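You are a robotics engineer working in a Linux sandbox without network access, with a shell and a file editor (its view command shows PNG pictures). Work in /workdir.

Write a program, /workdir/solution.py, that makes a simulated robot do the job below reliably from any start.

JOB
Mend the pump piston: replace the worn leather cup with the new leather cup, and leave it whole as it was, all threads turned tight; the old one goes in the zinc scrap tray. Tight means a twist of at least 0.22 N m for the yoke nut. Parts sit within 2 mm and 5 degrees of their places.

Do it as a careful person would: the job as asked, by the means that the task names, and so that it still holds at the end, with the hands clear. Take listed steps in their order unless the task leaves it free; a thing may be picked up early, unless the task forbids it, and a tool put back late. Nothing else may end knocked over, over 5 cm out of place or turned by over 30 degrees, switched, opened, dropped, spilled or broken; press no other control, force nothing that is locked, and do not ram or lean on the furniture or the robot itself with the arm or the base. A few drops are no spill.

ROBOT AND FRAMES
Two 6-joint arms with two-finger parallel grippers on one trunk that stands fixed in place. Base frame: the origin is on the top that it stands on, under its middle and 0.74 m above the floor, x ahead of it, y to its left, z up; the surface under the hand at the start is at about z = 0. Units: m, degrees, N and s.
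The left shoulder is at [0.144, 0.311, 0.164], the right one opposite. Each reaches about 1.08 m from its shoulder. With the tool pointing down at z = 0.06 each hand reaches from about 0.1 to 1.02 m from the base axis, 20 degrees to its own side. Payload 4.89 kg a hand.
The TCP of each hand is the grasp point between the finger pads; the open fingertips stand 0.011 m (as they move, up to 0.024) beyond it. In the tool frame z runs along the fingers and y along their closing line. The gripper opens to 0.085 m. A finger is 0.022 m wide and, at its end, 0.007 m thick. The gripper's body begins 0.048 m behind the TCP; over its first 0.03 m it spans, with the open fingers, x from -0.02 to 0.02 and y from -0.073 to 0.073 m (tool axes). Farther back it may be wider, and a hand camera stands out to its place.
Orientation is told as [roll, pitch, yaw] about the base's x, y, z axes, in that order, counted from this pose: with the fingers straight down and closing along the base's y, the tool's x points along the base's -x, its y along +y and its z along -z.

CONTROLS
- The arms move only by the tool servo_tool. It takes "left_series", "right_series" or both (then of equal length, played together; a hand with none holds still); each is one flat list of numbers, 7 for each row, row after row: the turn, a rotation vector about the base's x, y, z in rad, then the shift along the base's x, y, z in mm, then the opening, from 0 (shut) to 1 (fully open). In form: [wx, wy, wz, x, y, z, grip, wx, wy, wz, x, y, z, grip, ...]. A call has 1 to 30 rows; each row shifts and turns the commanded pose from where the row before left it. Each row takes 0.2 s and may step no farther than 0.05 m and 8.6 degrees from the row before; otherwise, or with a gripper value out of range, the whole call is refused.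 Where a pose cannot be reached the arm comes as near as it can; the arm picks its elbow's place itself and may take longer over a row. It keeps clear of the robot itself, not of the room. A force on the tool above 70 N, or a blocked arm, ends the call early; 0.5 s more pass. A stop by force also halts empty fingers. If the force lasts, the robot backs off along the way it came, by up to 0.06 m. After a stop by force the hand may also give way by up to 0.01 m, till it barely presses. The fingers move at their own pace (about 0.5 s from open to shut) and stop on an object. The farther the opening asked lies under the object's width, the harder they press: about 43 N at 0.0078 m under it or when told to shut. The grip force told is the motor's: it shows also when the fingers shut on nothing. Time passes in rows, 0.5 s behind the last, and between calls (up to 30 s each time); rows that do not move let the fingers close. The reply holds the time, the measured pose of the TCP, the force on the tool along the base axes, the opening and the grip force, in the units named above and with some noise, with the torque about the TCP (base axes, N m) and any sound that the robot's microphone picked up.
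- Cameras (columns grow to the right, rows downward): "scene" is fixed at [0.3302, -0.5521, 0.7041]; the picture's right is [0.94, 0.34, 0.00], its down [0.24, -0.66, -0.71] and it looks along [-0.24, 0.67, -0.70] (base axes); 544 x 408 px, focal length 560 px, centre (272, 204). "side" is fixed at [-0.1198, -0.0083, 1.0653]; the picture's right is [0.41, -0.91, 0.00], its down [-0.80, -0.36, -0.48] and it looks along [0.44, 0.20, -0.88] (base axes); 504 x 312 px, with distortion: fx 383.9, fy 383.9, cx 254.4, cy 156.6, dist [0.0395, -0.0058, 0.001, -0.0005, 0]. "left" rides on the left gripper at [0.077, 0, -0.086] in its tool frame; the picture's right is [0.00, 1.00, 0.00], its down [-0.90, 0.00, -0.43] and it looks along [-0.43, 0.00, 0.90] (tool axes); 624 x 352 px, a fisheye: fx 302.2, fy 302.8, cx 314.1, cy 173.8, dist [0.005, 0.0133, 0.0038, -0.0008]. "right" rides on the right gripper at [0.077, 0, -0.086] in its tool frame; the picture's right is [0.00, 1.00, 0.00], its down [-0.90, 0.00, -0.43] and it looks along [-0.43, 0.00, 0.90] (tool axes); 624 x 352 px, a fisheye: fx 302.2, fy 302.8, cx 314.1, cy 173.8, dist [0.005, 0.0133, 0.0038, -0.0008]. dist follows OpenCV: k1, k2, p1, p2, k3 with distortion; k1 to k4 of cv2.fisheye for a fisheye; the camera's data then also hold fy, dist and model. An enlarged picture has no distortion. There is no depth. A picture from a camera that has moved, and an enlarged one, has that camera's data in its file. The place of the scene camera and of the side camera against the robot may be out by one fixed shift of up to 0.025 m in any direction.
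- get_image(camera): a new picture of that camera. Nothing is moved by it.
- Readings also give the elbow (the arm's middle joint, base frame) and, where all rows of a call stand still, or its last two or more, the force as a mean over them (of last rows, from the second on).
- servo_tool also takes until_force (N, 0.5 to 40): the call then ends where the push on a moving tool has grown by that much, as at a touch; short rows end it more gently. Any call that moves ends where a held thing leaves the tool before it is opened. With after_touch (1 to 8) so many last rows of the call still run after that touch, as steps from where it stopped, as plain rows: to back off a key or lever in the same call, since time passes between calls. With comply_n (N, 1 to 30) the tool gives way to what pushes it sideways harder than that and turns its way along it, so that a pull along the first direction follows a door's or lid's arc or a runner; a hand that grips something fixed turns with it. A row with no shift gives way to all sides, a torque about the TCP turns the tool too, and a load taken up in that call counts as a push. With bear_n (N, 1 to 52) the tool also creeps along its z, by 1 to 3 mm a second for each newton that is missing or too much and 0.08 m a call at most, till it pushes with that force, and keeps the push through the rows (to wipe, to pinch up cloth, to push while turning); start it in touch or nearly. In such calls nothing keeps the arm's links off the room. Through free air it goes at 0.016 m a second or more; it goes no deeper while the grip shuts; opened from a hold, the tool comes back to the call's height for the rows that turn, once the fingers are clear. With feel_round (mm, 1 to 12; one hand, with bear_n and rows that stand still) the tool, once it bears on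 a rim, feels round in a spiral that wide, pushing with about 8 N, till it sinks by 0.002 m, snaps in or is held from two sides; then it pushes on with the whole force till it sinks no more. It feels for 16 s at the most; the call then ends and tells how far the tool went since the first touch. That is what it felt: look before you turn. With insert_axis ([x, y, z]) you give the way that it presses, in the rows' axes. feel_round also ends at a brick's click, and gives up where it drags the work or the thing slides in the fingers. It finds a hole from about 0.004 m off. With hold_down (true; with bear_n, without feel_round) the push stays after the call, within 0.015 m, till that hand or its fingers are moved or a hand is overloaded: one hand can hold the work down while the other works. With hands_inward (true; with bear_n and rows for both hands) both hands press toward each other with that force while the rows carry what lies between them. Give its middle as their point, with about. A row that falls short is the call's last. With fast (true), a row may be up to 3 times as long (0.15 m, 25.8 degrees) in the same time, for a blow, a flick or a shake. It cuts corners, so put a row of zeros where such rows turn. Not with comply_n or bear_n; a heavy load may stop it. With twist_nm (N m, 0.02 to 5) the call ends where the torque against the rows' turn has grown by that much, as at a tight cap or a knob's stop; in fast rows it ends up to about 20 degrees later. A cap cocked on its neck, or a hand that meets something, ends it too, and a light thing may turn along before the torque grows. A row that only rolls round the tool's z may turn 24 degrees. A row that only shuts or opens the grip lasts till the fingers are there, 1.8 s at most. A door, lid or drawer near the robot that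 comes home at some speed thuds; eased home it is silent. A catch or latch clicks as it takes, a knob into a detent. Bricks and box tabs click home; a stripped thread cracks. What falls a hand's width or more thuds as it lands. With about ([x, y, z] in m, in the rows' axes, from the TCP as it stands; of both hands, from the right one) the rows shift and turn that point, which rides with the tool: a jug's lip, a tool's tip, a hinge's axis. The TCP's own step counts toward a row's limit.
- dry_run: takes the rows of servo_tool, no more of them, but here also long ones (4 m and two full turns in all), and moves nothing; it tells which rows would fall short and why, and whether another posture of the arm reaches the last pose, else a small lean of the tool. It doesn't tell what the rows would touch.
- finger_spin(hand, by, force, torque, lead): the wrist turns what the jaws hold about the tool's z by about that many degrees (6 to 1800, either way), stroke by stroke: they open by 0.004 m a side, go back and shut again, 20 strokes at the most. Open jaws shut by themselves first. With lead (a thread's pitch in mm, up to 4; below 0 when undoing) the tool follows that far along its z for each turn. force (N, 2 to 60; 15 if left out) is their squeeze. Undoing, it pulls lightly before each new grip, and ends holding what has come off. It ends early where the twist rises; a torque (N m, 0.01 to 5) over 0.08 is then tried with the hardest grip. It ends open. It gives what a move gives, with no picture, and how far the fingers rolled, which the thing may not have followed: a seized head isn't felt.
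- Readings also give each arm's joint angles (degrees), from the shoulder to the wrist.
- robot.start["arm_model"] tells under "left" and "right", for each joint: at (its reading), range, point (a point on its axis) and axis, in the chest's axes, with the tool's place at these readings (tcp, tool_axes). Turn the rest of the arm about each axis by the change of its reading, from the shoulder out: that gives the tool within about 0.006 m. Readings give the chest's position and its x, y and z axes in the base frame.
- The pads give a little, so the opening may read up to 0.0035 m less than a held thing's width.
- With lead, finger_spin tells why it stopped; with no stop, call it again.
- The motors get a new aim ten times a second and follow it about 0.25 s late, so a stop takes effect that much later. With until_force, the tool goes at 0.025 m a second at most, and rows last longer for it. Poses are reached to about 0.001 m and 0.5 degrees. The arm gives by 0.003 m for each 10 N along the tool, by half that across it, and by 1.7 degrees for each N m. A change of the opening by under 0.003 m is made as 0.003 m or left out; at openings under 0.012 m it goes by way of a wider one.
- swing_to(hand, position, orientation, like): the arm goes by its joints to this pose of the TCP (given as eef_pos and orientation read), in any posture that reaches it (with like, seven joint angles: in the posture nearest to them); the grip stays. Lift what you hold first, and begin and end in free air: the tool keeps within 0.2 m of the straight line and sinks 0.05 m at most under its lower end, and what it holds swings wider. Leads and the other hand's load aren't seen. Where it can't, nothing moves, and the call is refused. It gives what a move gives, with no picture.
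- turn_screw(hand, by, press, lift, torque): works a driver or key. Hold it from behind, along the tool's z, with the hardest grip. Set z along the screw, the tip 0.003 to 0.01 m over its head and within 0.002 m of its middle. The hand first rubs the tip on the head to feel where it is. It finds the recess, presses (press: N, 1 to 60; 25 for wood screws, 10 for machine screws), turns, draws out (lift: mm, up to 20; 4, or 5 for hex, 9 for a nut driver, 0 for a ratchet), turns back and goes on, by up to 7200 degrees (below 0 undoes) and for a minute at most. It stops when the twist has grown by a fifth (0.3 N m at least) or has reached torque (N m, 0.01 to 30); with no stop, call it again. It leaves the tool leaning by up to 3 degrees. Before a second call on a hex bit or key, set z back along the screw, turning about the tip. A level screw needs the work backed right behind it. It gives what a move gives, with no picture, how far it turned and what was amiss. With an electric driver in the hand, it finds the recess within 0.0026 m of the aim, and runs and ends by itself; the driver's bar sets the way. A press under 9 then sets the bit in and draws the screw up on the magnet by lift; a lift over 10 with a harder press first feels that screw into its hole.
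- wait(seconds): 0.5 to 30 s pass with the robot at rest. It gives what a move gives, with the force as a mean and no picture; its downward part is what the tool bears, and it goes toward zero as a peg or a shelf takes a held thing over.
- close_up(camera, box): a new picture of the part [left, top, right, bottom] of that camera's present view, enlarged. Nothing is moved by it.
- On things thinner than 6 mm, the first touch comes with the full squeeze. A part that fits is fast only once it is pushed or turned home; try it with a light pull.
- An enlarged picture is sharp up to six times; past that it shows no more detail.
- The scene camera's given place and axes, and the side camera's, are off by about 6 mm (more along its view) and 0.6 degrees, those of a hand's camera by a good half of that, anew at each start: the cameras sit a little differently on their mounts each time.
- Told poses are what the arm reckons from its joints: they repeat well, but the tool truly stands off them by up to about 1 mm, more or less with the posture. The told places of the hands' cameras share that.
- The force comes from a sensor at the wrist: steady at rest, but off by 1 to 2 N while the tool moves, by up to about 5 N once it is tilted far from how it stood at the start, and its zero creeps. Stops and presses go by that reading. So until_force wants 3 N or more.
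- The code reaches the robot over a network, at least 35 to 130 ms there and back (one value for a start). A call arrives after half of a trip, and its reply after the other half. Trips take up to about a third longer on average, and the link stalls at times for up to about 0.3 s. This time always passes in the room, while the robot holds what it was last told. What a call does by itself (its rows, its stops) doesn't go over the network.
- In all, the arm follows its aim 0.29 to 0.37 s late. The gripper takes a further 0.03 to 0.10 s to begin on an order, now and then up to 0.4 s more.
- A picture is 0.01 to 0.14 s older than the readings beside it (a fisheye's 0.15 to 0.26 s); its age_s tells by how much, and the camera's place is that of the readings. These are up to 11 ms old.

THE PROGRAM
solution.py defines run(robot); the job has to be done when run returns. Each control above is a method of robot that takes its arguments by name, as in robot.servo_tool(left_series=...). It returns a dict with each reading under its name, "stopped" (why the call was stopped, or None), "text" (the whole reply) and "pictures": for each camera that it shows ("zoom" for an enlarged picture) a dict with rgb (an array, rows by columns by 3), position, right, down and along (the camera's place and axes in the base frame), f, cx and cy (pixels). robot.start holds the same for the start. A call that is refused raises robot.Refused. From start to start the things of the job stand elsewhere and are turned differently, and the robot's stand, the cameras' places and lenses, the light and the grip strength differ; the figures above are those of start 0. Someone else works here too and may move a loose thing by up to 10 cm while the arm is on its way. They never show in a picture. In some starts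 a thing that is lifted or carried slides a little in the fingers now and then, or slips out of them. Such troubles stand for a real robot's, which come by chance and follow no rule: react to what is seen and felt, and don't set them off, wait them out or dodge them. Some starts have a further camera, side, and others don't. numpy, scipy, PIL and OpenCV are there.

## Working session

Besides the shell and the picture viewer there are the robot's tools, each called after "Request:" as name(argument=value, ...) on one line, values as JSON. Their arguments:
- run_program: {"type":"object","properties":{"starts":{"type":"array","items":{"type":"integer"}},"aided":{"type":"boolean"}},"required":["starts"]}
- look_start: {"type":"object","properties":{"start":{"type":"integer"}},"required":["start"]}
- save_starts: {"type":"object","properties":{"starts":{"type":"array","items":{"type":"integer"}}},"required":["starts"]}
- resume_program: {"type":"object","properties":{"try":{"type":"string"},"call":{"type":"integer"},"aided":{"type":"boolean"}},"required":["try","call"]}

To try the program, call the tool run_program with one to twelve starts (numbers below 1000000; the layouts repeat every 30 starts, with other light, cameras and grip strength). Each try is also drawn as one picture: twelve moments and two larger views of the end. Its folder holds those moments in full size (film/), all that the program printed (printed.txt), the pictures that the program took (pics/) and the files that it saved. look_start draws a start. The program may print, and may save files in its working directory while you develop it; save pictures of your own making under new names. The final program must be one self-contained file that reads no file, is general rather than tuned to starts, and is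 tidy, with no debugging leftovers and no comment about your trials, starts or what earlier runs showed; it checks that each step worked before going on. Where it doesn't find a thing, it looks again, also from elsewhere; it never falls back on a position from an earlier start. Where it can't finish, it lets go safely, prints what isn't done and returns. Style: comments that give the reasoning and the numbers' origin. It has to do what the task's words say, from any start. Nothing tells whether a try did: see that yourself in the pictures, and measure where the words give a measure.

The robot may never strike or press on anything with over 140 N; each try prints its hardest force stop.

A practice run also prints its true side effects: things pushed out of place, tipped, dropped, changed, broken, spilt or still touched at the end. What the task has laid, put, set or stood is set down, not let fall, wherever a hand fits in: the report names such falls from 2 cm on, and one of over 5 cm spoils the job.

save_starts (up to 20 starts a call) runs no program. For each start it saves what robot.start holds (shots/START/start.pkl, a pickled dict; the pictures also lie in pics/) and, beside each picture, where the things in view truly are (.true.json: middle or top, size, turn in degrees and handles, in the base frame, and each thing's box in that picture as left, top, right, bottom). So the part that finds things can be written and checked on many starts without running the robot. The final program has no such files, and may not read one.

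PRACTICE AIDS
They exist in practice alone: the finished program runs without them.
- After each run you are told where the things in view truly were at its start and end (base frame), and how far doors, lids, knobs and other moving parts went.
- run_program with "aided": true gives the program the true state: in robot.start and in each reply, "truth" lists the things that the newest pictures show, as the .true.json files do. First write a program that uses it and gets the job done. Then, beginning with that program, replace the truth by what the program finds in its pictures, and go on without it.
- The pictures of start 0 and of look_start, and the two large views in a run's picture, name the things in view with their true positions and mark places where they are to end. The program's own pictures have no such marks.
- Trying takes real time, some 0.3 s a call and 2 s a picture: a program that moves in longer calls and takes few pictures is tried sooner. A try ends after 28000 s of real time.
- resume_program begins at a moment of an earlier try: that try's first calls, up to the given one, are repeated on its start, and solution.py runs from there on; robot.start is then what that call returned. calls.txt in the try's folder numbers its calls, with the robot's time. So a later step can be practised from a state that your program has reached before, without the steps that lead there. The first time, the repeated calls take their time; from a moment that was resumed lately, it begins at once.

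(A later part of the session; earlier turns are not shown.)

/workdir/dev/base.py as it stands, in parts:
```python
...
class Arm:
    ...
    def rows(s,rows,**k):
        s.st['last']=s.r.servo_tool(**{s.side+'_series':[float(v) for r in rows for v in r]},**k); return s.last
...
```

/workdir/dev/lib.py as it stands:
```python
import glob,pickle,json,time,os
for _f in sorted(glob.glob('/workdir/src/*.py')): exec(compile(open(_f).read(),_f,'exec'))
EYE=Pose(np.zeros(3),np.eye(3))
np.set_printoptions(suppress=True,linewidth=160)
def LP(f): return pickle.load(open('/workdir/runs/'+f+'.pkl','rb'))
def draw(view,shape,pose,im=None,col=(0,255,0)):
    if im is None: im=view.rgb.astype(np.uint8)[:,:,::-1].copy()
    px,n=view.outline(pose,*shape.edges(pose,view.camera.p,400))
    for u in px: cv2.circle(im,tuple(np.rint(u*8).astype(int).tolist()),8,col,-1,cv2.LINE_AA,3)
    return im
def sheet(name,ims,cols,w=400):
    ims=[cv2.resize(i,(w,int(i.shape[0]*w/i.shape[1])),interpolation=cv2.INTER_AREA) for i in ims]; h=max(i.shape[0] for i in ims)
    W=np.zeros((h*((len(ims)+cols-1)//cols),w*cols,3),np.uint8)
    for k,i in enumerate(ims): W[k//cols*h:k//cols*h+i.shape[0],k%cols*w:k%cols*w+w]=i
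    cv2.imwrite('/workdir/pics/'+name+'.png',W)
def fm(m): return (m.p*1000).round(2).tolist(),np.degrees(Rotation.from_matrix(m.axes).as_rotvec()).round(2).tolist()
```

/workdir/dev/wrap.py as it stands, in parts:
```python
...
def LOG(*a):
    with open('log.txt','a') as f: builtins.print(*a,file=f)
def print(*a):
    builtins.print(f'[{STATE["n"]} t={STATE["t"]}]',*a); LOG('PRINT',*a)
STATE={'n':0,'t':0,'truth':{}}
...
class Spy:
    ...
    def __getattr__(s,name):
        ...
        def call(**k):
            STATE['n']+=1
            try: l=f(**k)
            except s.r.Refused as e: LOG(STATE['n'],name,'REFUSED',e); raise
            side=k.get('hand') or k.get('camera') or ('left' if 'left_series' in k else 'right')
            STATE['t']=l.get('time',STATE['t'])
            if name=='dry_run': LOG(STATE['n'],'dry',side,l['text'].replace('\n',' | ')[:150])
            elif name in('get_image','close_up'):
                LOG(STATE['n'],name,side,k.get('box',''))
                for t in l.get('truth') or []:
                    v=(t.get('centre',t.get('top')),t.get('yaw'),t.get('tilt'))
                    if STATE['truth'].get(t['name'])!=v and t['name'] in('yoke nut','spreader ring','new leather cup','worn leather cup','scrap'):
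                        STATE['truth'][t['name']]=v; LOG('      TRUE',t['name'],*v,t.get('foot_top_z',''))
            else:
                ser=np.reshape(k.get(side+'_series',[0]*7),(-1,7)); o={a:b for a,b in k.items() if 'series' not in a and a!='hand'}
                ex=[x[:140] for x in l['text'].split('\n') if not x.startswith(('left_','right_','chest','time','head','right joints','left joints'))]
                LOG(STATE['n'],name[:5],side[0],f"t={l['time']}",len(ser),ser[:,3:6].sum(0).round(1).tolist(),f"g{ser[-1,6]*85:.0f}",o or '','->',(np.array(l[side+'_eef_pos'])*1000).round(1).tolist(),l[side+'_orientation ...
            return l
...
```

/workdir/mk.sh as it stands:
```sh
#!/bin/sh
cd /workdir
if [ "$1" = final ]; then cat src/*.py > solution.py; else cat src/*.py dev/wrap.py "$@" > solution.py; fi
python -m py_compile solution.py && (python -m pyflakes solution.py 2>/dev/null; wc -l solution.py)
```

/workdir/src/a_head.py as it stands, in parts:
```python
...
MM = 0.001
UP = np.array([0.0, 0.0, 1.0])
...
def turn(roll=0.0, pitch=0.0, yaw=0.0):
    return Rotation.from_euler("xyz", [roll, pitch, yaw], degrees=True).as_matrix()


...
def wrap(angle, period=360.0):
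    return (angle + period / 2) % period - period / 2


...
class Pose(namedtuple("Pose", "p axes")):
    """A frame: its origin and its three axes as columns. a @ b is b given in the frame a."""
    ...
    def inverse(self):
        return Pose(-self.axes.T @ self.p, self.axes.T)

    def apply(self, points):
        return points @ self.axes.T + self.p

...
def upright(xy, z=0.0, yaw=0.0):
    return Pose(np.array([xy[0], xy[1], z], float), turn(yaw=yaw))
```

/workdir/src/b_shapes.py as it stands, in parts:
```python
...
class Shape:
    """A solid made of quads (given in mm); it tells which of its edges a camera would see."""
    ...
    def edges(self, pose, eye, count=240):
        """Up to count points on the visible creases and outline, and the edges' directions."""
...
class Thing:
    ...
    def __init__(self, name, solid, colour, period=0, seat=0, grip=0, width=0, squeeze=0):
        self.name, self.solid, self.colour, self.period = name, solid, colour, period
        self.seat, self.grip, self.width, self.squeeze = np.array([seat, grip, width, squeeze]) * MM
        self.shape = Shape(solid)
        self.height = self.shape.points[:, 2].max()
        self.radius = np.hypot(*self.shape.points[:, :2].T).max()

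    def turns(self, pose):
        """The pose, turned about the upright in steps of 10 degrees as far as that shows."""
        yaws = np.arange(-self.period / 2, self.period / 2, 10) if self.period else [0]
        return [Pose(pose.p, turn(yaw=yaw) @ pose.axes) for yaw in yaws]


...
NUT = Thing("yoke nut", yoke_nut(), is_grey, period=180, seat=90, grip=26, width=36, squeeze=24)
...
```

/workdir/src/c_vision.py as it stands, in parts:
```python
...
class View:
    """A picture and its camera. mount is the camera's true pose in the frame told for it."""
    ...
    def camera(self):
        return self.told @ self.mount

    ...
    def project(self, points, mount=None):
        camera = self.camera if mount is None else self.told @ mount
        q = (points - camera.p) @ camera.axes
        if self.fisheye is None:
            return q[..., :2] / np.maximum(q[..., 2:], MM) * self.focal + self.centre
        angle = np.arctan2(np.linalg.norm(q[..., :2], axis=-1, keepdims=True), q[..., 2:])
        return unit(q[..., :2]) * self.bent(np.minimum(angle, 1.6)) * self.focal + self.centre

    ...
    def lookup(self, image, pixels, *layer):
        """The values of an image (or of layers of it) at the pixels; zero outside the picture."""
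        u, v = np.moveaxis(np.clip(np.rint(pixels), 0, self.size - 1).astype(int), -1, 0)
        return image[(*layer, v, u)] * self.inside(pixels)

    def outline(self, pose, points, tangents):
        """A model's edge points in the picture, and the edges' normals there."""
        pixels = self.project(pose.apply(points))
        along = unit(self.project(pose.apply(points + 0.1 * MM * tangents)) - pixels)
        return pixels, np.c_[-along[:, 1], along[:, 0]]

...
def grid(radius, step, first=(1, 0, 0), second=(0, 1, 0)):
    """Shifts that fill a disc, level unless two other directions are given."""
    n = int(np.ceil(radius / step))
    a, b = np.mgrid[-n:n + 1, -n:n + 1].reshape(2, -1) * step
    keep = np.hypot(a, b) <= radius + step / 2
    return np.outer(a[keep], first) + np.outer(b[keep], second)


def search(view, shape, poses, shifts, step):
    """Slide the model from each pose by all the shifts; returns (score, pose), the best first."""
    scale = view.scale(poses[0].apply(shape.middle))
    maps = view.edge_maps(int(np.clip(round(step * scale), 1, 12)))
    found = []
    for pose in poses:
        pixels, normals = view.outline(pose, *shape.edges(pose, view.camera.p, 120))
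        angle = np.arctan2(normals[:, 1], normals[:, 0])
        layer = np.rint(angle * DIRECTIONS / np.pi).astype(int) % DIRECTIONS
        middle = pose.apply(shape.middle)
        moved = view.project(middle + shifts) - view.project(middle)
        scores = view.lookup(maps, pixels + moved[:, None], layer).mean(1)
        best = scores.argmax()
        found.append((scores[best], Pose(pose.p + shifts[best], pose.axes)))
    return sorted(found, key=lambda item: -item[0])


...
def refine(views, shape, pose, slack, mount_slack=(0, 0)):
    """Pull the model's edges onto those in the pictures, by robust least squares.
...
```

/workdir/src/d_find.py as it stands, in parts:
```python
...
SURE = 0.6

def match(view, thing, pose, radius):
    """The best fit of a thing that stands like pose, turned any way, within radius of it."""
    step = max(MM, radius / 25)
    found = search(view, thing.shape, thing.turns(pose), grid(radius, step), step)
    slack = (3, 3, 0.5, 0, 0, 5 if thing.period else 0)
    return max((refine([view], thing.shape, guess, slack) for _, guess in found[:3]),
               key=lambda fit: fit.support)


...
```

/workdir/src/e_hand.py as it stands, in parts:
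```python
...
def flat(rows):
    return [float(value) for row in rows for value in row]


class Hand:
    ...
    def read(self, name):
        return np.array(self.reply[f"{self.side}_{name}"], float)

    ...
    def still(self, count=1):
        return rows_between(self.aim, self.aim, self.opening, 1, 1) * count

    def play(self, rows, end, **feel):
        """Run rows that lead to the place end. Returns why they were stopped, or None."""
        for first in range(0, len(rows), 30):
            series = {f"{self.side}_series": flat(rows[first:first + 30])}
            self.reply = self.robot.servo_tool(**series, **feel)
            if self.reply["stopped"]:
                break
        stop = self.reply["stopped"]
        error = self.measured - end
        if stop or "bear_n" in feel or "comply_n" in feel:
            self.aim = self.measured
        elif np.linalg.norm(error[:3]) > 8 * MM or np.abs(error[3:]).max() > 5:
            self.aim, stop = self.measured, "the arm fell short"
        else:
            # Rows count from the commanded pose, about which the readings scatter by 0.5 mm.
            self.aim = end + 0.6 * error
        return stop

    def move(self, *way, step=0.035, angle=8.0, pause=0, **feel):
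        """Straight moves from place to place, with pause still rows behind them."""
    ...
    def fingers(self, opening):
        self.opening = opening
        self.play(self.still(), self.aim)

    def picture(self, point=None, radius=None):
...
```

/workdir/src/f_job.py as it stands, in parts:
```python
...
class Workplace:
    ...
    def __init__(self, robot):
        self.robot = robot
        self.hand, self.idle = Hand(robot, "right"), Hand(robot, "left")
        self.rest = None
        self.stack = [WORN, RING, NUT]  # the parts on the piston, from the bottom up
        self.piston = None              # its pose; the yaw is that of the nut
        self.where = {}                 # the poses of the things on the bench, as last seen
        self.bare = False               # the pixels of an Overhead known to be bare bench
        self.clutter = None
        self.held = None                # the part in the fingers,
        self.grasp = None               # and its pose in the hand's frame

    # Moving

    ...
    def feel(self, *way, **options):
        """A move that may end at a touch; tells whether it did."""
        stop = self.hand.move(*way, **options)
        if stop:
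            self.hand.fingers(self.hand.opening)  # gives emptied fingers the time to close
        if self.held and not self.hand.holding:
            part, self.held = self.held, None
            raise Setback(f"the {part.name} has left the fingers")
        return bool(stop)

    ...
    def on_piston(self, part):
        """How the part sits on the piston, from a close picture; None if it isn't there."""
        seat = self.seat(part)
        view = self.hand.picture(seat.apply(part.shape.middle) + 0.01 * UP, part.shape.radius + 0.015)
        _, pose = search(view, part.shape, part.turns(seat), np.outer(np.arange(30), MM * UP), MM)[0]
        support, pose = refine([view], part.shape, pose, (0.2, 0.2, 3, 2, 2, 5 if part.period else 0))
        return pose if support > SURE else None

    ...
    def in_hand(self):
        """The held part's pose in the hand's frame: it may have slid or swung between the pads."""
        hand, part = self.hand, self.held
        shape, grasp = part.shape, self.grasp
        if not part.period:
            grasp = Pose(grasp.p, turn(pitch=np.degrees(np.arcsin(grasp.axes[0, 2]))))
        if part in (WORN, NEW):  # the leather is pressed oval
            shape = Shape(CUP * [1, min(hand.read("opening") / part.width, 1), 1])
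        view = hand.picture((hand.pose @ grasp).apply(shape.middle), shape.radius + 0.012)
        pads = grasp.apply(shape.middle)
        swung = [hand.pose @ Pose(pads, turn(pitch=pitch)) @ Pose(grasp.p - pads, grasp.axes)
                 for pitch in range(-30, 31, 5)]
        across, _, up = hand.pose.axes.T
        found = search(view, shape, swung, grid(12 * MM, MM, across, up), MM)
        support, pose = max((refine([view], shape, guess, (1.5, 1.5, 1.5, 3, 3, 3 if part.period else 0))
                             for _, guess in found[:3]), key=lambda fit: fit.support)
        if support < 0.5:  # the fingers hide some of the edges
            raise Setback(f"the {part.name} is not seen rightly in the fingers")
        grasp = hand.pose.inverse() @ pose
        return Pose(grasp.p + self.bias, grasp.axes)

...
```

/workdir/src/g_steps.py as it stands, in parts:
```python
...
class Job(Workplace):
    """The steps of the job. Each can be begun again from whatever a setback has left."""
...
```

```bash
cd /workdir; cut -c1-230 runs/012_start6/log.txt | head -150
```

```text
1 servo l t=2.6 9 [-14.6, 70.5, 261.0] g85  -> [499.4, 293.3, 580.2] [-0.1, -0.2, 0.0] F [-0.3, -0.8, -0.7] T -0.01 85.3 0.0
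## survey piston new leather cup scrap tray
2 servo r t=6.4 15 [-196.7, 310.6, 15.4] g85  -> [299.7, 49.5, 380.2] [-0.2, 19.9, 0.0] F [0.7, 0.0, 0.7] T 0.02 85.3 0.0
3 get_image right 
      TRUE new leather cup [0.206, 0.169, 0.009] -110.0 0 [0.0, 0.017]
      TRUE spreader ring [0.3, 0.0, 0.076] -90.0 0 [0.062, 0.09]
      TRUE yoke nut [0.3, 0.0, 0.11] -90.0 0 [0.09, 0.13]
      TRUE worn leather cup [0.3, 0.0, 0.067] -90.0 0 [0.058, 0.075]
      TRUE scrap [0.3, -0.25, 0.004] -90.0 None 
4 close_up right [235, 130, 324, 219]
    refine 0.73 [299.1, 3.5, 0.5] [0.0, 0.0, 0.7]
    refine 0.67 [299.2, 3.5, 0.3] [0.0, 0.0, -6.9]
    refine 0.74 [299.1, 3.4, 0.6] [0.0, 0.0, 2.7]
5 close_up right [351, 71, 431, 151]
    refine 0.89 [205.2, 172.3, 2.1] [0.0, 0.0, 0.0]
    has_colour new leather cup True [ 0.68 -0.29]
6 close_up right [96, 119, 198, 221]
    refine 0.70 [299.3, -247.4, 0.5] [0.0, 0.0, -0.1]
    refine 0.41 [309.1, -237.4, 0.7] [0.0, 0.0, -90.0]
    refine 0.25 [297.6, -242.8, -0.1] [0.0, 0.0, 9.9]
7 servo r t=19.6 9 [60.2, -129.7, -0.1] g85  -> [359.6, -80.1, 380.0] [-0.1, 20.0, 0.1] F [0.8, 0.4, 0.3] T 0.03 85.3 0.1
8 get_image right 
9 dry right every row is in reach
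## calibrate
10 servo r t=21.0 1 [0.0, 0.0, 0.0] g85  -> [359.6, -80.0, 380.0] [-0.1, 20.0, 0.1] F [0.4, 0.3, 0.4] T 0.03 85.3 0.0
11 servo r t=27.4 28 [-60.5, 83.4, -170.0] g85  -> [299.1, 4.4, 210.2] [0.2, -0.1, 135.4] F [0.1, 0.1, 0.3] T 0.0 85.3 0.1
12 servo r t=28.8 3 [0.0, -0.6, -0.1] g85  -> [299.8, 3.2, 210.0] [0.2, -0.1, 135.4] F [-0.1, 0.2, 0.5] T 0.0 85.3 0.1
13 close_up right [239, 70, 389, 220]
    refine 0.82 [299.5, -4.9, 0.3] [0.0, 0.0, 1.4]
    refine 0.69 [299.5, -4.9, 0.3] [0.0, 0.0, -17.8]
    refine 0.73 [299.5, -4.9, 0.6] [0.0, 0.0, -88.9]
14 servo r t=31.2 4 [-0.4, 0.1, -50.0] g85  -> [299.6, 3.1, 159.9] [-0.2, 0.1, 135.4] F [0.0, 0.2, 0.6] T -0.01 85.3 0.1
15 close_up right [220, 80, 410, 270]
    refine 0.76 [299.4, -5.1, 0.4] [0.0, 0.0, 13.7]
    refine 0.83 [299.4, -5.1, 0.6] [0.0, 0.0, 1.3]
    refine 0.73 [299.4, -5.1, 0.5] [0.0, 0.0, -60.1]
16 servo r t=35.6 14 [-0.3, 0.2, 0.1] g85  -> [299.5, 3.8, 159.6] [-0.1, 0.1, 45.3] F [0.2, -0.2, 0.0] T 0.0 85.3 0.1
17 close_up right [219, 78, 410, 269]
    refine 0.82 [296.2, 0.9, 0.6] [0.0, 0.0, 4.0]
    refine 0.84 [296.2, 0.9, 0.4] [0.0, 0.0, -1.3]
    refine 0.71 [296.2, 0.8, 0.6] [0.0, 0.0, 41.0]
18 servo r t=39.9 14 [-0.2, -0.2, 0.2] g85  -> [299.6, 3.7, 159.4] [0.1, 0.1, -44.4] F [0.4, -0.2, 0.4] T 0.01 85.3 0.0
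19 close_up right [218, 79, 408, 270]
    refine 0.85 [302.3, 4.3, 0.6] [0.0, 0.0, 1.3]
    refine 0.69 [302.3, 4.3, 0.5] [0.0, 0.0, -15.4]
    refine 0.73 [302.3, 4.3, 0.6] [0.0, 0.0, -4.5]
20 servo r t=42.2 4 [-0.3, -0.2, 50.4] g85  -> [299.6, 3.6, 209.9] [0.1, 0.1, -44.3] F [0.2, 0.2, -0.2] T -0.01 85.3 0.0
21 close_up right [238, 69, 388, 220]
    refine 0.74 [302.3, 4.0, 0.4] [0.0, 0.0, -4.9]
    refine 0.69 [302.3, 4.0, 0.4] [0.0, 0.0, -12.1]
    refine 0.70 [302.4, 4.0, 0.4] [0.0, 0.0, -29.2]
    refine 0.82 [300.9, -0.4, 0.0] [0.0, 0.0, -1.0] mount [-4.9, 2.6, 2.3] [0.3, 0.2, 0.1]
## lift_off yoke nut 
## unscrew
22 servo r t=47.0 11 [1.5, -4.0, -39.9] g56  -> [300.5, -0.9, 169.9] [0.2, 0.0, -1.1] F [0.2, -0.1, 0.0] T -0.01 56.4 0.1
## on_piston yoke nut
23 close_up right [242, 107, 406, 271]
    refine 0.87 [301.0, -0.6, 90.0] [0.1, -0.2, -0.2]
24 servo r t=48.2 1 [0.2, 0.3, -18.9] g56  -> [300.6, -0.5, 151.4] [0.1, 0.1, -0.3] F [0.1, 0.0, 0.3] T 0.0 56.4 0.1
25 servo r t=50.4 2 [0.2, 0.0, -35.2] g56 {'until_force': 6} -> [300.8, -0.5, 116.5] [0.1, 0.1, -0.3] F [0.0, -0.3, 0.6] T -0.01 56.4 0.0
26 servo r t=51.6 1 [0.0, 0.0, 0.0] g24  -> [300.9, -0.2, 116.8] [-0.1, -0.1, -0.3] F [0.5, 0.9, 0.1] T 0.01 36.0 32.3
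27 servo r t=54.2 9 [-0.0, -0.1, 0.2] g24 {'fast': False} -> [300.5, 0.6, 117.0] [0.0, -0.1, 39.6] F [-1.4, 3.4, 3.0] T -0.06 36.0 32.7
28 servo r t=56.0 5 [0.2, -0.6, 0.4] g24 {'fast': True} -> [299.2, 0.6, 117.1] [0.1, -0.3, 134.9] F [-5.3, 4.7, 1.0] T -0.03 36.0 33.0
29 servo r t=57.5 1 [0.0, 0.0, 0.0] g47  -> [299.2, 0.6, 117.1] [0.1, -0.3, 135.0] F [0.3, -0.1, 0.2] T 0.0 47.2 0.0
30 servo r t=60.0 8 [1.4, -0.9, -0.6] g47 {'fast': True} -> [302.4, -1.7, 116.3] [-0.2, 0.1, -45.1] F [0.1, 0.0, -0.2] T 0.0 47.2 0.1
31 servo r t=61.1 1 [0.0, 0.0, 0.0] g24  -> [302.0, -2.1, 116.2] [-0.3, 0.1, -45.2] F [-3.5, -3.3, 1.0] T -0.01 36.0 32.3
32 servo r t=63.5 8 [-1.0, 1.3, 0.8] g24 {'fast': True} -> [298.2, 1.8, 116.8] [0.2, -0.5, 135.1] F [-13.5, 5.4, 0.6] T -0.05 36.0 33.1
33 servo r t=65.5 1 [0.0, 0.0, 0.0] g47  -> [298.2, 1.8, 116.7] [0.2, -0.5, 135.4] F [0.3, 0.2, -0.1] T 0.0 47.2 0.0
34 servo r t=67.9 8 [2.2, -1.9, 0.5] g47 {'fast': True} -> [304.1, -1.9, 117.6] [-0.1, 0.6, -45.5] F [0.1, 0.6, -0.1] T -0.03 47.2 0.1
35 servo r t=69.1 1 [0.0, 0.0, 0.0] g24  -> [302.7, -2.9, 117.4] [-0.4, 0.5, -45.5] F [-2.4, -2.0, -0.2] T 0.03 36.0 33.3
36 servo r t=71.5 8 [-1.9, 1.8, 0.8] g24 {'fast': True} -> [297.9, 2.2, 117.9] [0.4, -0.9, 135.1] F [-16.1, 7.8, 2.0] T -0.06 36.0 32.7
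37 servo r t=73.5 1 [0.0, 0.0, 0.0] g47  -> [298.1, 2.0, 117.9] [0.4, -0.8, 135.3] F [0.7, 0.0, 0.5] T 0.0 47.2 0.2
38 servo r t=75.9 8 [2.4, -2.1, 0.1] g47 {'fast': True} -> [305.4, -2.5, 118.0] [0.0, 0.8, -45.2] F [0.1, -0.1, 0.2] T -0.01 47.2 0.1
39 servo r t=77.1 1 [0.0, 0.0, 0.0] g24  -> [304.0, -3.7, 117.4] [-0.4, 0.8, -45.2] F [-4.7, -4.8, 1.9] T 0.03 36.0 32.8
40 servo r t=79.5 8 [-3.0, 2.4, 0.8] g24 {'fast': True} -> [297.2, 2.5, 118.3] [0.1, -0.6, 134.9] F [-16.1, 10.2, 0.0] T -0.05 35.6 32.3
41 servo r t=81.5 1 [0.0, 0.0, 0.0] g47  -> [297.1, 2.5, 118.2] [0.0, -0.6, 135.1] F [0.3, 0.2, 0.2] T -0.01 47.2 0.1
42 servo r t=84.0 8 [3.1, -2.5, 0.6] g47 {'fast': True} -> [305.3, -2.5, 119.6] [0.2, 0.6, -45.6] F [0.0, 0.0, 0.1] T 0.0 47.2 0.1
43 servo r t=85.2 1 [0.0, 0.0, 0.0] g24  -> [303.7, -3.9, 119.5] [-0.2, 0.6, -45.1] F [-4.5, -4.4, 1.4] T -0.01 35.6 32.5
44 servo r t=87.6 8 [-2.8, 2.6, 0.8] g24 {'fast': True} -> [296.7, 3.4, 120.4] [0.2, -0.9, 135.0] F [-19.4, 13.3, 0.2] T -0.06 35.6 33.2
45 servo r t=89.7 1 [0.0, 0.0, 0.0] g47  -> [296.7, 3.4, 120.3] [0.2, -0.9, 135.2] F [0.2, 0.0, 0.2] T 0.0 47.2 0.1
46 servo r t=92.0 8 [3.5, -3.2, -0.7] g47 {'fast': True} -> [305.7, -3.4, 120.0] [0.0, 0.7, -45.3] F [0.1, -0.2, -0.2] T 0.0 47.2 0.0
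47 servo r t=93.2 1 [0.0, 0.0, 0.0] g24  -> [304.5, -4.4, 119.3] [-0.4, 0.7, -45.3] F [-3.5, -3.6, 0.4] T 0.02 35.6 32.7
48 servo r t=95.6 8 [-3.3, 3.1, 0.8] g24 {'fast': True} -> [295.9, 3.8, 120.4] [0.2, -0.6, 134.9] F [-21.1, 15.1, 1.4] T -0.06 35.6 32.2
49 servo r t=97.7 1 [0.0, 0.0, 0.0] g47  -> [295.9, 3.8, 120.3] [0.2, -0.5, 135.1] F [0.4, 0.1, 0.4] T -0.01 47.2 0.0
50 servo r t=100.0 8 [4.2, -3.6, -0.0] g47 {'fast': True} -> [306.6, -3.1, 120.5] [-0.2, 0.8, -45.2] F [-0.1, 0.2, 0.0] T -0.02 47.2 0.0
51 servo r t=101.2 1 [0.0, 0.0, 0.0] g24  -> [304.8, -4.8, 120.1] [-0.6, 0.8, -45.2] F [-4.5, -4.9, 1.2] T 0.04 35.6 32.5
52 servo r t=103.9 8 [-3.7, 3.2, 0.8] g24 {'fast': True} -> [295.9, 4.1, 120.9] [0.4, -0.9, 135.2] F [-20.4, 14.4, 0.3] T -0.05 35.6 32.7
53 servo r t=106.0 1 [0.0, 0.0, 0.0] g47  -> [295.9, 4.1, 120.9] [0.4, -0.8, 135.3] F [0.3, 0.6, 0.5] T -0.01 47.2 0.1
54 servo r t=108.3 8 [4.2, -3.8, 0.2] g47 {'fast': True} -> [306.9, -4.1, 121.5] [0.2, 0.7, -45.5] F [-0.2, 0.3, 0.2] T 0.0 47.2 0.0
55 servo r t=109.5 1 [0.0, 0.0, 0.0] g24  -> [305.4, -5.4, 121.3] [-0.3, 0.7, -45.5] F [-4.3, -4.0, 0.7] T 0.05 35.6 32.6
56 servo r t=111.9 8 [-4.2, 3.8, 0.8] g24 {'fast': True} -> [295.2, 4.7, 122.2] [0.2, -0.9, 134.8] F [-23.3, 18.7, 0.9] T -0.07 36.0 32.6
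57 servo r t=114.0 1 [0.0, 0.0, 0.0] g47  -> [295.2, 4.7, 122.1] [0.1, -0.8, 135.0] F [0.4, 0.1, -0.1] T 0.0 46.7 0.0
58 servo r t=116.3 8 [4.8, -4.3, -0.3] g47 {'fast': True} -> [307.3, -3.9, 122.1] [0.1, 0.9, -45.2] F [0.0, 0.2, 0.2] T -0.01 47.2 0.1
59 servo r t=117.5 1 [0.0, 0.0, 0.0] g24  -> [305.5, -5.6, 121.7] [-0.4, 0.9, -45.2] F [-5.6, -5.9, 1.4] T 0.05 35.6 32.6
60 servo r t=120.0 8 [-4.3, 3.9, 0.8] g24 {'fast': True} -> [295.1, 4.7, 122.6] [0.3, -1.1, 135.2] F [-24.8, 16.4, 0.3] T -0.07 36.0 33.3
61 servo r t=121.3 3 [0.0, 0.0, 5.0] g24 {'until_force': 5} -> [295.1, 4.6, 122.6] [0.3, -1.0, 135.5] F [-0.3, 0.9, 0.5] T -0.01 36.0 33.0 stopped in row 3 (right hand): the force on the tool changed by as much as was asked; the c
62 servo r t=122.9 1 [0.0, 0.0, 0.0] g47  -> [295.0, 4.6, 122.5] [0.3, -1.0, 135.5] F [0.5, 0.2, 0.5] T 0.0 46.7 0.0
63 servo r t=125.3 8 [5.8, -5.0, 0.0] g47 {'fast': True} -> [300.9, -0.2, 122.6] [-0.1, -0.3, -45.2] F [-0.4, 0.0, 0.1] T 0.0 46.7 0.0
64 servo r t=126.5 1 [0.0, 0.0, 0.0] g24  -> [300.6, -0.4, 122.5] [-0.2, -0.3, -45.3] F [-1.9, -1.3, 0.4] T 0.02 36.0 32.8
65 servo r t=128.9 8 [0.2, -0.1, 0.8] g24 {'fast': True} -> [299.3, 0.6, 123.2] [0.0, -0.2, 135.2] F [-4.5, 1.3, 0.9] T -0.05 36.0 32.9
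66 servo r t=130.0 3 [0.0, 0.0, 5.0] g24 {'until_force': 5} -> [299.3, 0.6, 123.2] [-0.1, -0.2, 135.6] F [-4.2, 2.5, 0.5] T -0.05 36.0 32.6 stopped in row 3 (right hand): the force on the tool changed by as much as was asked; the 
67 servo r t=132.1 1 [0.0, 0.0, 0.0] g47  -> [299.3, 0.6, 123.1] [-0.1, -0.2, 135.6] F [0.5, -0.2, 0.4] T -0.02 47.2 0.0
68 servo r t=134.4 8 [1.6, -1.0, 0.2] g47 {'fast': True} -> [302.4, -1.0, 122.9] [0.3, 0.2, -45.7] F [-0.2, 0.1, 0.2] T 0.01 47.2 0.0
69 servo r t=135.6 1 [0.0, 0.0, 0.0] g24  -> [301.5, -1.6, 122.4] [0.1, 0.2, -45.7] F [-3.1, -2.6, 0.8] T 0.01 36.0 32.8
70 servo r t=138.0 8 [-0.7, 0.8, 0.8] g24 {'fast': True} -> [298.6, 1.3, 123.5] [0.2, -0.1, 135.0] F [-11.5, 6.9, 0.1] T -0.05 36.0 33.2
71 servo r t=139.2 3 [0.0, 0.0, 5.0] g24 {'until_force': 5} -> [298.5, 1.3, 123.5] [0.2, -0.1, 135.3] F [-0.6, 0.4, -0.1] T 0.01 36.0 33.0 stopped in row 3 (right hand): the force on the tool changed by as much as was asked; the c
72 servo r t=140.6 1 [0.0, 0.0, 0.0] g47  -> [298.5, 1.3, 123.4] [0.2, -0.1, 135.3] F [0.3, 0.1, 0.1] T -0.01 47.2 0.1
73 servo r t=143.0 8 [2.4, -1.7, 0.6] g47 {'fast': True} -> [300.8, -0.0, 124.0] [0.0, -0.2, -45.4] F [0.0, 0.0, -0.1] T 0.0 47.2 0.1
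74 servo r t=144.2 1 [0.0, 0.0, 0.0] g24  -> [300.2, -0.2, 124.1] [-0.1, -0.2, -45.4] F [-2.4, -1.1, 0.7] T 0.02 36.0 33.1
75 servo r t=146.6 8 [0.4, -0.3, 0.8] g24 {'fast': True} -> [299.8, 0.2, 124.7] [0.0, -0.2, 134.7] F [-7.3, -0.4, 1.3] T -0.05 36.0 32.6
76 servo r t=147.8 3 [0.0, 0.0, 5.0] g24 {'until_force': 5} -> [299.8, 0.1, 124.7] [-0.1, -0.2, 134.9] F [-4.5, 1.7, 0.0] T -0.01 36.0 33.2 stopped in row 3 (right hand): the force on the tool changed by as much as was asked; the 
77 servo r t=149.4 1 [0.0, 0.0, 0.0] g47  -> [299.7, 0.1, 124.6] [-0.1, -0.2, 134.9] F [0.0, 0.2, 0.3] T 0.0 46.7 0.1
78 servo r t=151.8 8 [1.1, -0.5, 0.2] g47 {'fast': True} -> [302.4, -0.7, 124.7] [0.2, 0.3, -44.9] F [0.2, 0.1, -0.2] T 0.0 47.2 0.0
79 servo r t=153.0 1 [0.0, 0.0, 0.0] g24  -> [301.5, -1.6, 124.2] [0.0, 0.3, -44.9] F [-3.1, -2.7, 1.0] T 0.01 35.6 33.5
80 servo r t=155.4 8 [-0.7, 0.8, 0.7] g24 {'fast': True} -> [298.9, 1.1, 124.8] [0.2, -0.3, 135.0] F [-9.5, 4.6, 0.1] T -0.03 35.6 32.2
81 servo r t=156.8 3 [0.0, 0.0, 5.0] g24 {'until_force': 5} -> [302.1, -0.6, 130.3] [-0.1, 0.2, 134.8] F [0.1, 0.2, -1.2] T -0.01 35.6 33.1
82 servo r t=157.8 1 [0.0, 0.0, 7.8] g24 {'until_force': 20} -> [302.0, -0.6, 138.3] [-0.1, 0.2, 134.8] F [0.3, 0.1, -1.7] T -0.02 35.6 32.4
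## put_aside
83 dry right every row is in reach
## set_down  
84 servo r t=161.2 12 [119.2, -0.0, -67.2] g24  -> [420.5, -0.5, 71.6] [0.1, -0.2, 126.1] F [-0.1, 0.0, -0.8] T 0.02 35.6 32.8
85 close_up right [226, 141, 427, 342]
      TRUE yoke nut [0.422, -0.002, 0.066] 45.0 1 [0.045, 0.086]
    refine 0.38 [419.2, 0.8, 40.7] [1.9, -4.6, 125.2]
    refine 0.49 [420.3, -0.2, 39.6] [1.6, 1.2, 129.3]
    refine 0.74 [421.6, -1.1, 43.1] [-0.4, -0.2, 131.3]
Traceback (most recent call last):
  File "solution.py", line 1194, in run
    try: _run(Spy(robot))
         ~~~~^^^^^^^^^^^^
  File "solution.py", line 1137, in run
    job.persist(*steps[0][1:])
    ~~~~~~~~~~~^^^^^^^^^^^^^^^
  File "solution.py", line 1118, in persist
    step(*arguments)
    ~~~~^^^^^^^^^^^^
  File "solution.py", line 1000, in take_off
    self.put_aside()
    ~~~~~~~~~~~~~~^^
  File "solution.py", line 1180, in g
    r=f(*a,**k)
  File "solution.py", line 910, in put_aside
    self.set_down(self.arrange([self.piston.p], lambda: self.first_in_reach(places)), 0)
    ~~~~~~~~~~~~~^^^^^^^^^^^^^^^^^^^^^^^^^^^^^^^^^^^^^^^^^^^^^^^^^^^^^^^^^^^^^^^^^^^^^^^
  File "solution.py", line 1180, in g
    r=f(*a,**k)
  File "solution.py", line 888, in set_down
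    self.grasp = self.in_hand()
                 ~~~~~~~~~~~~^^
  File "solution.py", line 1180, in g
```

```bash
cd /workdir && python - <<'E'
def sub(f,a,b,n=1):
    s=open('/workdir/src/'+f).read(); assert a in s,(f,a); open('/workdir/src/'+f,'w').write(s.replace(a,b,n))
sub('c_vision.py','''        pixels, normals = view.outline(pose, *shape.edges(pose, view.camera.p, 120))
''','''        points, tangents = shape.edges(pose, view.camera.p, 120)
        _, normals = view.outline(pose, points, tangents)
''')
sub('c_vision.py','''        middle = pose.apply(shape.middle)
        moved = view.project(middle + shifts) - view.project(middle)
        scores = view.lookup(maps, pixels + moved[:, None], layer).mean(1)
''','''        scores = view.lookup(maps, view.project(pose.apply(points) + shifts[:, None]), layer).mean(1)
''')
sub('d_find.py','''def match(view, thing, pose, radius):
    """The best fit of a thing that stands like pose, turned any way, within radius of it."""
    step = max(MM, radius / 25)
    found = search(view, thing.shape, thing.turns(pose), grid(radius, step), step)
    slack = (3, 3, 0.5, 0, 0, 5 if thing.period else 0)
    return max((refine([view], thing.shape, guess, slack) for _, guess in found[:3]),
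               key=lambda fit: fit.support)
''','''def best_fit(view, shape, poses, shifts, step, slack):
    """Search, and refine the likeliest results."""
    fits = [refine([view], shape, pose, slack)
            for _, pose in search(view, shape, poses, shifts, step)[:3]]
    if slack[5]:  # the yaw hangs on few edges, so it is sought again once the rest fits
        pose = max(fits, key=lambda fit: fit.support).pose
        turned = [pose @ upright((0, 0), 0, yaw) for yaw in range(-90, 90, 3)]
        fits += [refine([view], shape, pose, slack)
                 for _, pose in search(view, shape, turned, np.zeros((1, 3)), MM / 2)[:2]]
    return max(fits, key=lambda fit: fit.support)


def match(view, thing, pose, radius):
    """The best fit of a thing that stands like pose, turned any way, within radius of it."""
    step = max(MM, radius / 25)
    return best_fit(view, thing.shape, thing.turns(pose), grid(radius, step), step,
                    (3, 3, 0.5, 0, 0, thing.yaw_slack))
''')
sub('b_shapes.py','''        self.shape = Shape(solid)
''','''        self.shape = Shape(solid)
        self.yaw_slack = 5 if period else 0
''')
sub('e_hand.py','''        else:
            # Rows count from the commanded pose, about which the readings scatter by 0.5 mm.
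            self.aim = end + 0.6 * error
''','''        else:
            # Rows count from the commanded pose, about which the readings scatter by 0.5 mm.
            # They tell nothing of it while a force bends the arm aside.
            self.aim = end + 0.6 * error * (np.abs(self.read("force")).max() < 2.5)
''')
sub('e_hand.py','''        self.play(self.still(), self.aim)
''','''        self.send(self.still())
''')
sub('e_hand.py','''            series = {f"{self.side}_series": flat(rows[first:first + 30])}
            self.reply = self.robot.servo_tool(**series, **feel)
''','''            self.send(rows[first:first + 30], **feel)
''')
sub('e_hand.py','''    def play(self''','''    def send(self, rows, **feel):
        self.reply = self.robot.servo_tool(**{f"{self.side}_series": flat(rows)}, **feel)

    def play(self''')
s=open('/workdir/src/f_job.py').read()
a=s[s.index('        _, pose = search(view, part.shape, part.turns(seat)'):s.index('        return pose if support > SURE else None')]
sub('f_job.py',a,'''        support, pose = best_fit(view, part.shape, part.turns(seat), np.outer(range(30), MM * UP), MM,
                                 (0.2, 0.2, 3, 2, 2, part.yaw_slack))
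''')
a=s[s.index('        pads = grasp.apply(shape.middle)'):s.index('        if support < 0.5:')]
sub('f_job.py',a,'''        pads = grasp.apply(shape.middle)
        swung = [hand.pose @ Pose(pads, turn(pitch=pitch)) @ Pose(grasp.p - pads, grasp.axes @ turn(yaw=yaw))
                 for pitch in range(-30, 31, 5) for yaw in ((-10, 0, 10) if part.period else (0,))]
        across, _, up = hand.pose.axes.T
        support, pose = best_fit(view, shape, swung, grid(12 * MM, MM, across, up), MM,
                                 (3, 3, 3, 3, 3, part.yaw_slack))
''')
sub('f_job.py','''        self.grasp = None               # and its pose in the hand's frame
''','''        self.grasp = None               # and its pose in the hand's frame
        self.bias = np.zeros(3)
''')
sub('f_job.py','''        part, self.held = self.held, None
        self.hand.fingers(part.width + 0.012)''','''        part, self.held, self.bias = self.held, None, np.zeros(3)
        self.hand.fingers(part.width + 0.012)''')
E
cat >> dev/lib.py <<'E'
def PIC(run,n):
    f=glob.glob(f'/workdir/runs/{run}/pics/{n:03d}_*.json')[0]; p=json.load(open(f)); p['rgb']=cv2.imread(f[:-4]+'png')[:,:,::-1]; return p
def MNT(t,r): return Pose(np.array(t)*MM,turn(*r))
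def PS(t,r=(0,0,0)): return Pose(np.array(t,float)*MM,turn(*r))
E
cat > dev/sub.py <<'E'
def rd(f): return open('/workdir/src/'+f).read()
def sub(f,a,b,n=1):
    s=rd(f); assert a in s,(f,a); open('/workdir/src/'+f,'w').write(s.replace(a,b,n))
def between(f,a,b,new):
    s=rd(f); i=s.index(a); j=s.index(b,i) if b else len(s); open('/workdir/src/'+f,'w').write(s[:i]+new+s[j:])
E
ls runs/012_start6/pics | grep png | tr '\n' ' '
cat > dev/t5.py <<'E'
exec(open('/workdir/dev/lib.py').read())
v=View(PIC('012_start6',85),MNT([-4.9, 2.6, 2.3],[0.3, 0.2, 0.1]))
H=PS([420.5, -0.5, 71.6],[0.1, -0.2, 126.1]); grasp=upright((0,0),-NUT.grip); shape=NUT.shape
pads = grasp.apply(shape.middle)
swung = [H @ Pose(pads, turn(pitch=pitch)) @ Pose(grasp.p - pads, grasp.axes @ turn(yaw=yaw)) for pitch in range(-30, 31, 5) for yaw in (-10,0,10)]
a,_,u=H.axes.T; t=time.time()
f=best_fit(v,shape,swung,grid(.012,MM,a,u),MM,(3,3,3,3,3,5)); print(f.support,fm(H.inverse()@f.pose),time.time()-t)
sheet('m1',[v.rgb.astype(np.uint8)[:,:,::-1],draw(v,shape,f.pose)],2,624)
E
python dev/t5.py
```

```text
000_left.png 000_right.png 000_scene.png 000_side.png 004_right.png 005_zoom.png 006_zoom.png 007_zoom.png 010_right.png 016_zoom.png 018_zoom.png 021_zoom.png 023_zoom.png 026_zoom.png 028_zoom.png 107_zoom.png Traceback (most recent call last):
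  File "/workdir/dev/t5.py", line 2, in <module>
    v=View(PIC('012_start6',85),MNT([-4.9, 2.6, 2.3],[0.3, 0.2, 0.1]))
           ~~~^^^^^^^^^^^^^^^^^
  File "<string>", line 18, in PIC
IndexError: list index out of range
```

View /workdir/pics/m1.png

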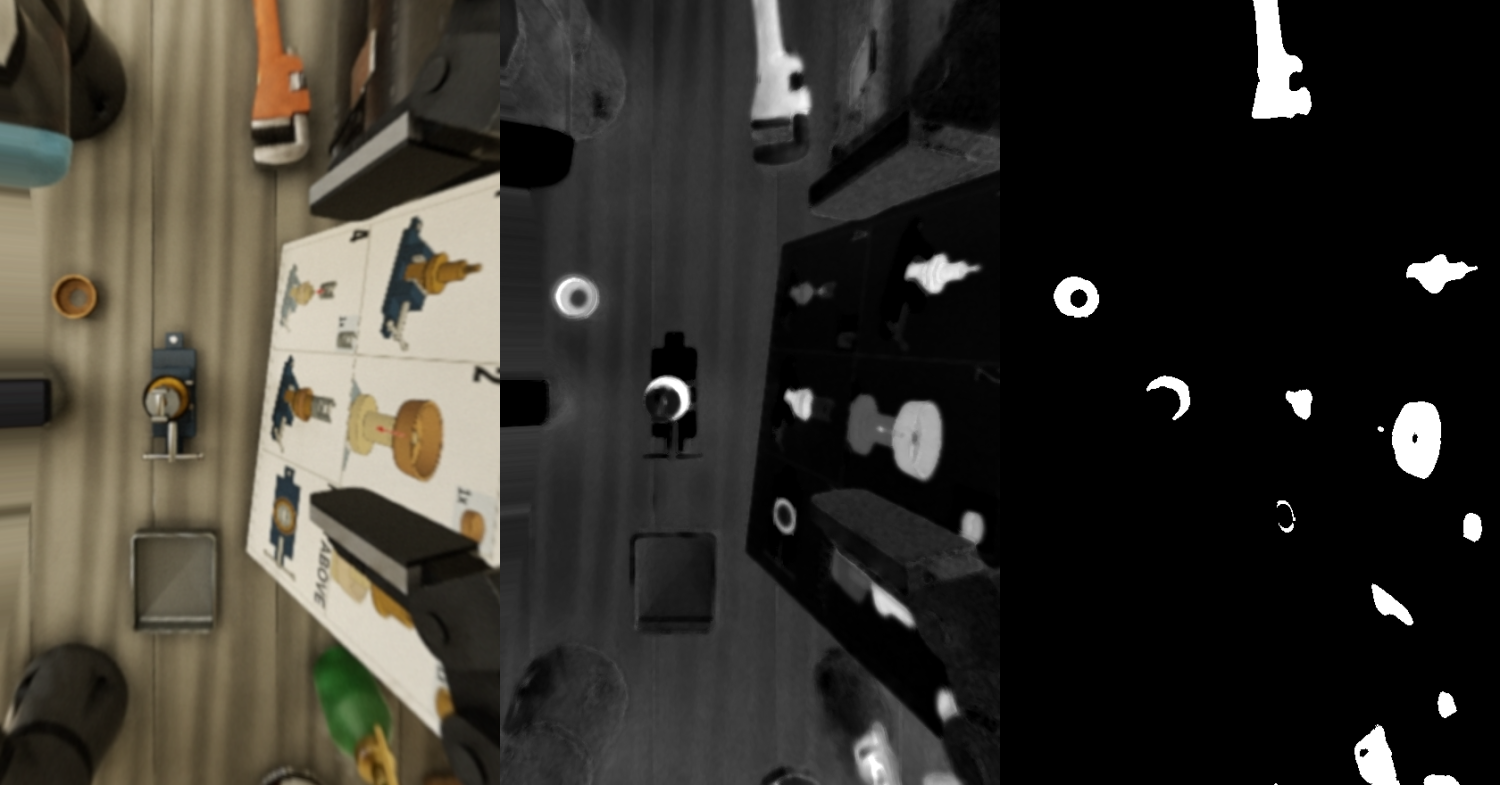

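```bash
cd /workdir && head -12 runs/012_start6/calls.txt | cut -c1-150; tail -3 runs/012_start6/calls.txt | cut -c1-150
python - <<'E'
s=open('/workdir/dev/lib.py').read()
s=s.replace("f=glob.glob(f'/workdir/runs/{run}/pics/{n:03d}_*.json')[0]","f=sorted([f for f in glob.glob(f'/workdir/runs/{run}/pics/*.json') if '/000_' not in f],key=lambda f:int(os.path.basename(f).split('_')[0]))[n]")
open('/workdir/dev/lib.py','w').write(s)
s=open('/workdir/dev/wrap.py').read()
s=s.replace("LOG(STATE['n'],name,side,k.get('box',''))","LOG(STATE['n'],f\"P{STATE['p']}\",name,side,k.get('box','')); STATE['p']+=1").replace("{'n':0,","{'n':0,'p':0,")
open('/workdir/dev/wrap.py','w').write(s)
E
sed -i "s/,85)/,-1)/" dev/t5.py; python dev/t5.py
```

```text
1 2.6 s servo_tool
2 6.4 s servo_tool
3 6.5 s get_image
4 9.2 s close_up
5 10.2 s close_up
6 16.7 s close_up
7 19.6 s servo_tool
8 19.7 s get_image
9 20.0 s dry_run
10 21.0 s servo_tool
11 27.4 s servo_tool
12 28.8 s servo_tool
83 158.0 s dry_run
84 161.2 s servo_tool
85 161.2 s close_up
0.9364625811576843 ([-2.25, -0.65, -26.13], [0.01, -0.75, 8.58]) 0.8650193214416504
```

View /workdir/pics/m1.png

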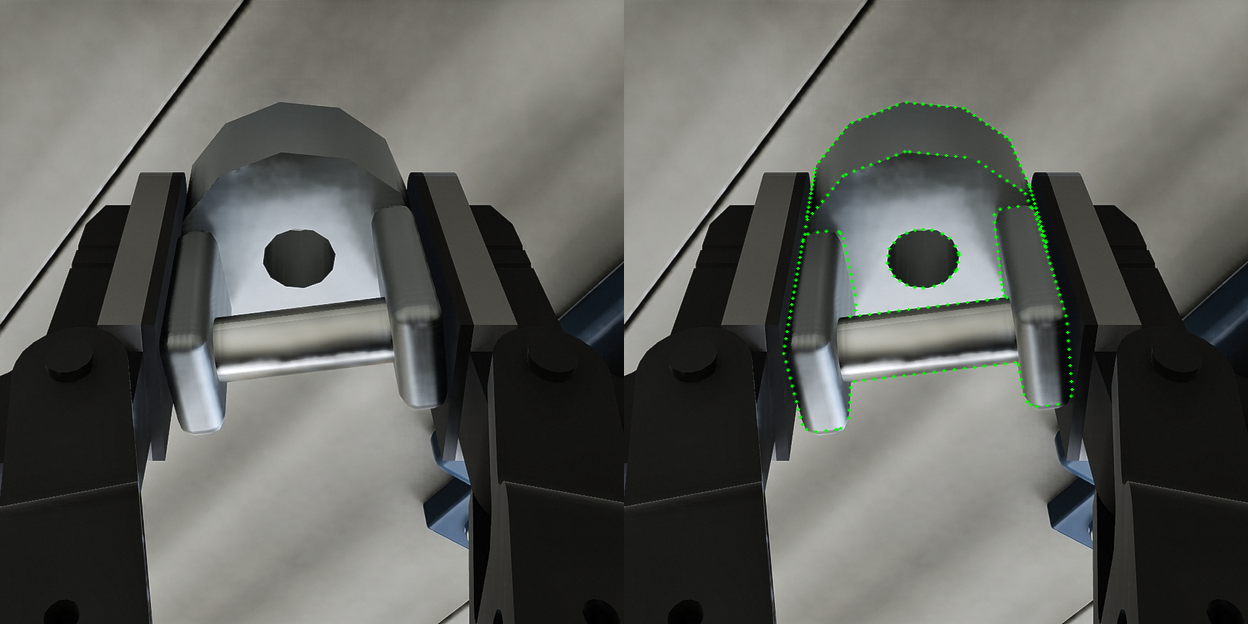

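```bash
cd /workdir && cat >> dev/wrap.py <<'E'
_persist=Job.persist
def _p2(self,step,*a):
    d={k:v for k,v in self.__dict__.items() if k not in('robot','hand','idle')}
    enc=lambda v:('T',v.name) if isinstance(v,Thing) else ('P',v.p,v.axes) if isinstance(v,Pose) else ('L',[enc(x) for x in v]) if isinstance(v,list) else ('D',[(enc(k),enc(x)) for k,x in v.items()]) if isinstance(v,dict) else ('V',v)
    d['hands']=[{k:v for k,v in h.__dict__.items() if k not in('robot','reply','lens')} for h in (self.hand,self.idle)]
    d={k:v for k,v in d.items() if not isinstance(v,View)}
    import zlib; open(f"state_{STATE['n']}.bin",'wb').write(zlib.compress(_pk.dumps((STATE.setdefault('step',0),STATE['n'],enc(d)))))
    STATE['step']+=1; LOG('#### STEP',step.__name__,'after call',STATE['n'])
    return _persist(self,step,*a)
Job.persist=_p2
E
./mk.sh
```

```text
1219 solution.py
```

Request:
run_program(starts=[6], aided=true)

```text
start 6: the program ran to its end; ended at 353 s after 213 calls; force stops 0; side effects: none; picture: runs/013_start6/film.png
truly, at the start (base frame, m): new leather cup middle [0.206, 0.169, 0.009], turned -110.0 degrees; spreader ring middle [0.3, 0.0, 0.076], turned -90.0 degrees; yoke nut middle [0.3, 0.0, 0.11], turned -90.0 degrees; worn leather cup middle [0.3, 0.0, 0.067], turned -90.0 degrees; scrap top [0.3, -0.25, 0.004], turned -90.0 degrees; tool box lid middle [0.619, 0.45, 0.167], turned to -0.0 degrees (shut 0.0, open 105.0); oil can middle [0.52, -0.36, 0.093], turned -75.0 degrees; leaflet middle [0.613, -0.013, 0.133], turned -91.0 degrees; tool box middle [0.62, 0.45, 0.062], turned -92.0 degrees; pipe wrench middle [0.43, 0.47, 0.015], turned -84.0 degrees; zinc scrap tray middle [0.3, -0.25, 0.011], turned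 -90.0 degrees; wood varnish tin middle [0.46, -0.57, 0.059], turned -90.0 degrees
truly, at the end (base frame, m): new leather cup middle [0.3, 0.001, 0.067], turned -138.0 degrees; spreader ring middle [0.42, 0.0, 0.014], turned -88.0 degrees; yoke nut middle [0.18, -0.001, 0.02], turned -26.0 degrees; worn leather cup middle [0.304, -0.252, 0.013], turned -89.0 degrees; scrap top [0.3, -0.25, 0.004], turned -90.0 degrees; leaflet middle [0.613, -0.013, 0.133], turned -91.0 degrees
truly, parts that move: tool box lid turns from 0 (shut) to 105 (open) degrees: -0 at the start, -0 to -0 on the way, -0 at the end
[133 t=242.9] Setback: the new leather cup has slid too far in the fingers.
[139 t=253.5] Setback: the hand was stopped on its way.
[165 t=307.7] Setback: the new leather cup does not go over the boss.
[167 t=309.8] Setback: the new leather cup has left the fingers.
[189 t=331.4] Setback: not found: new leather cup.
[211 t=349.8] Setback: not found: new leather cup.
[211 t=349.8] Gave up: not found: new leather cup. Not done: fit the new cup; put back the spreader ring; screw the yoke nut tight.
cpu 39 robot 353.3
```

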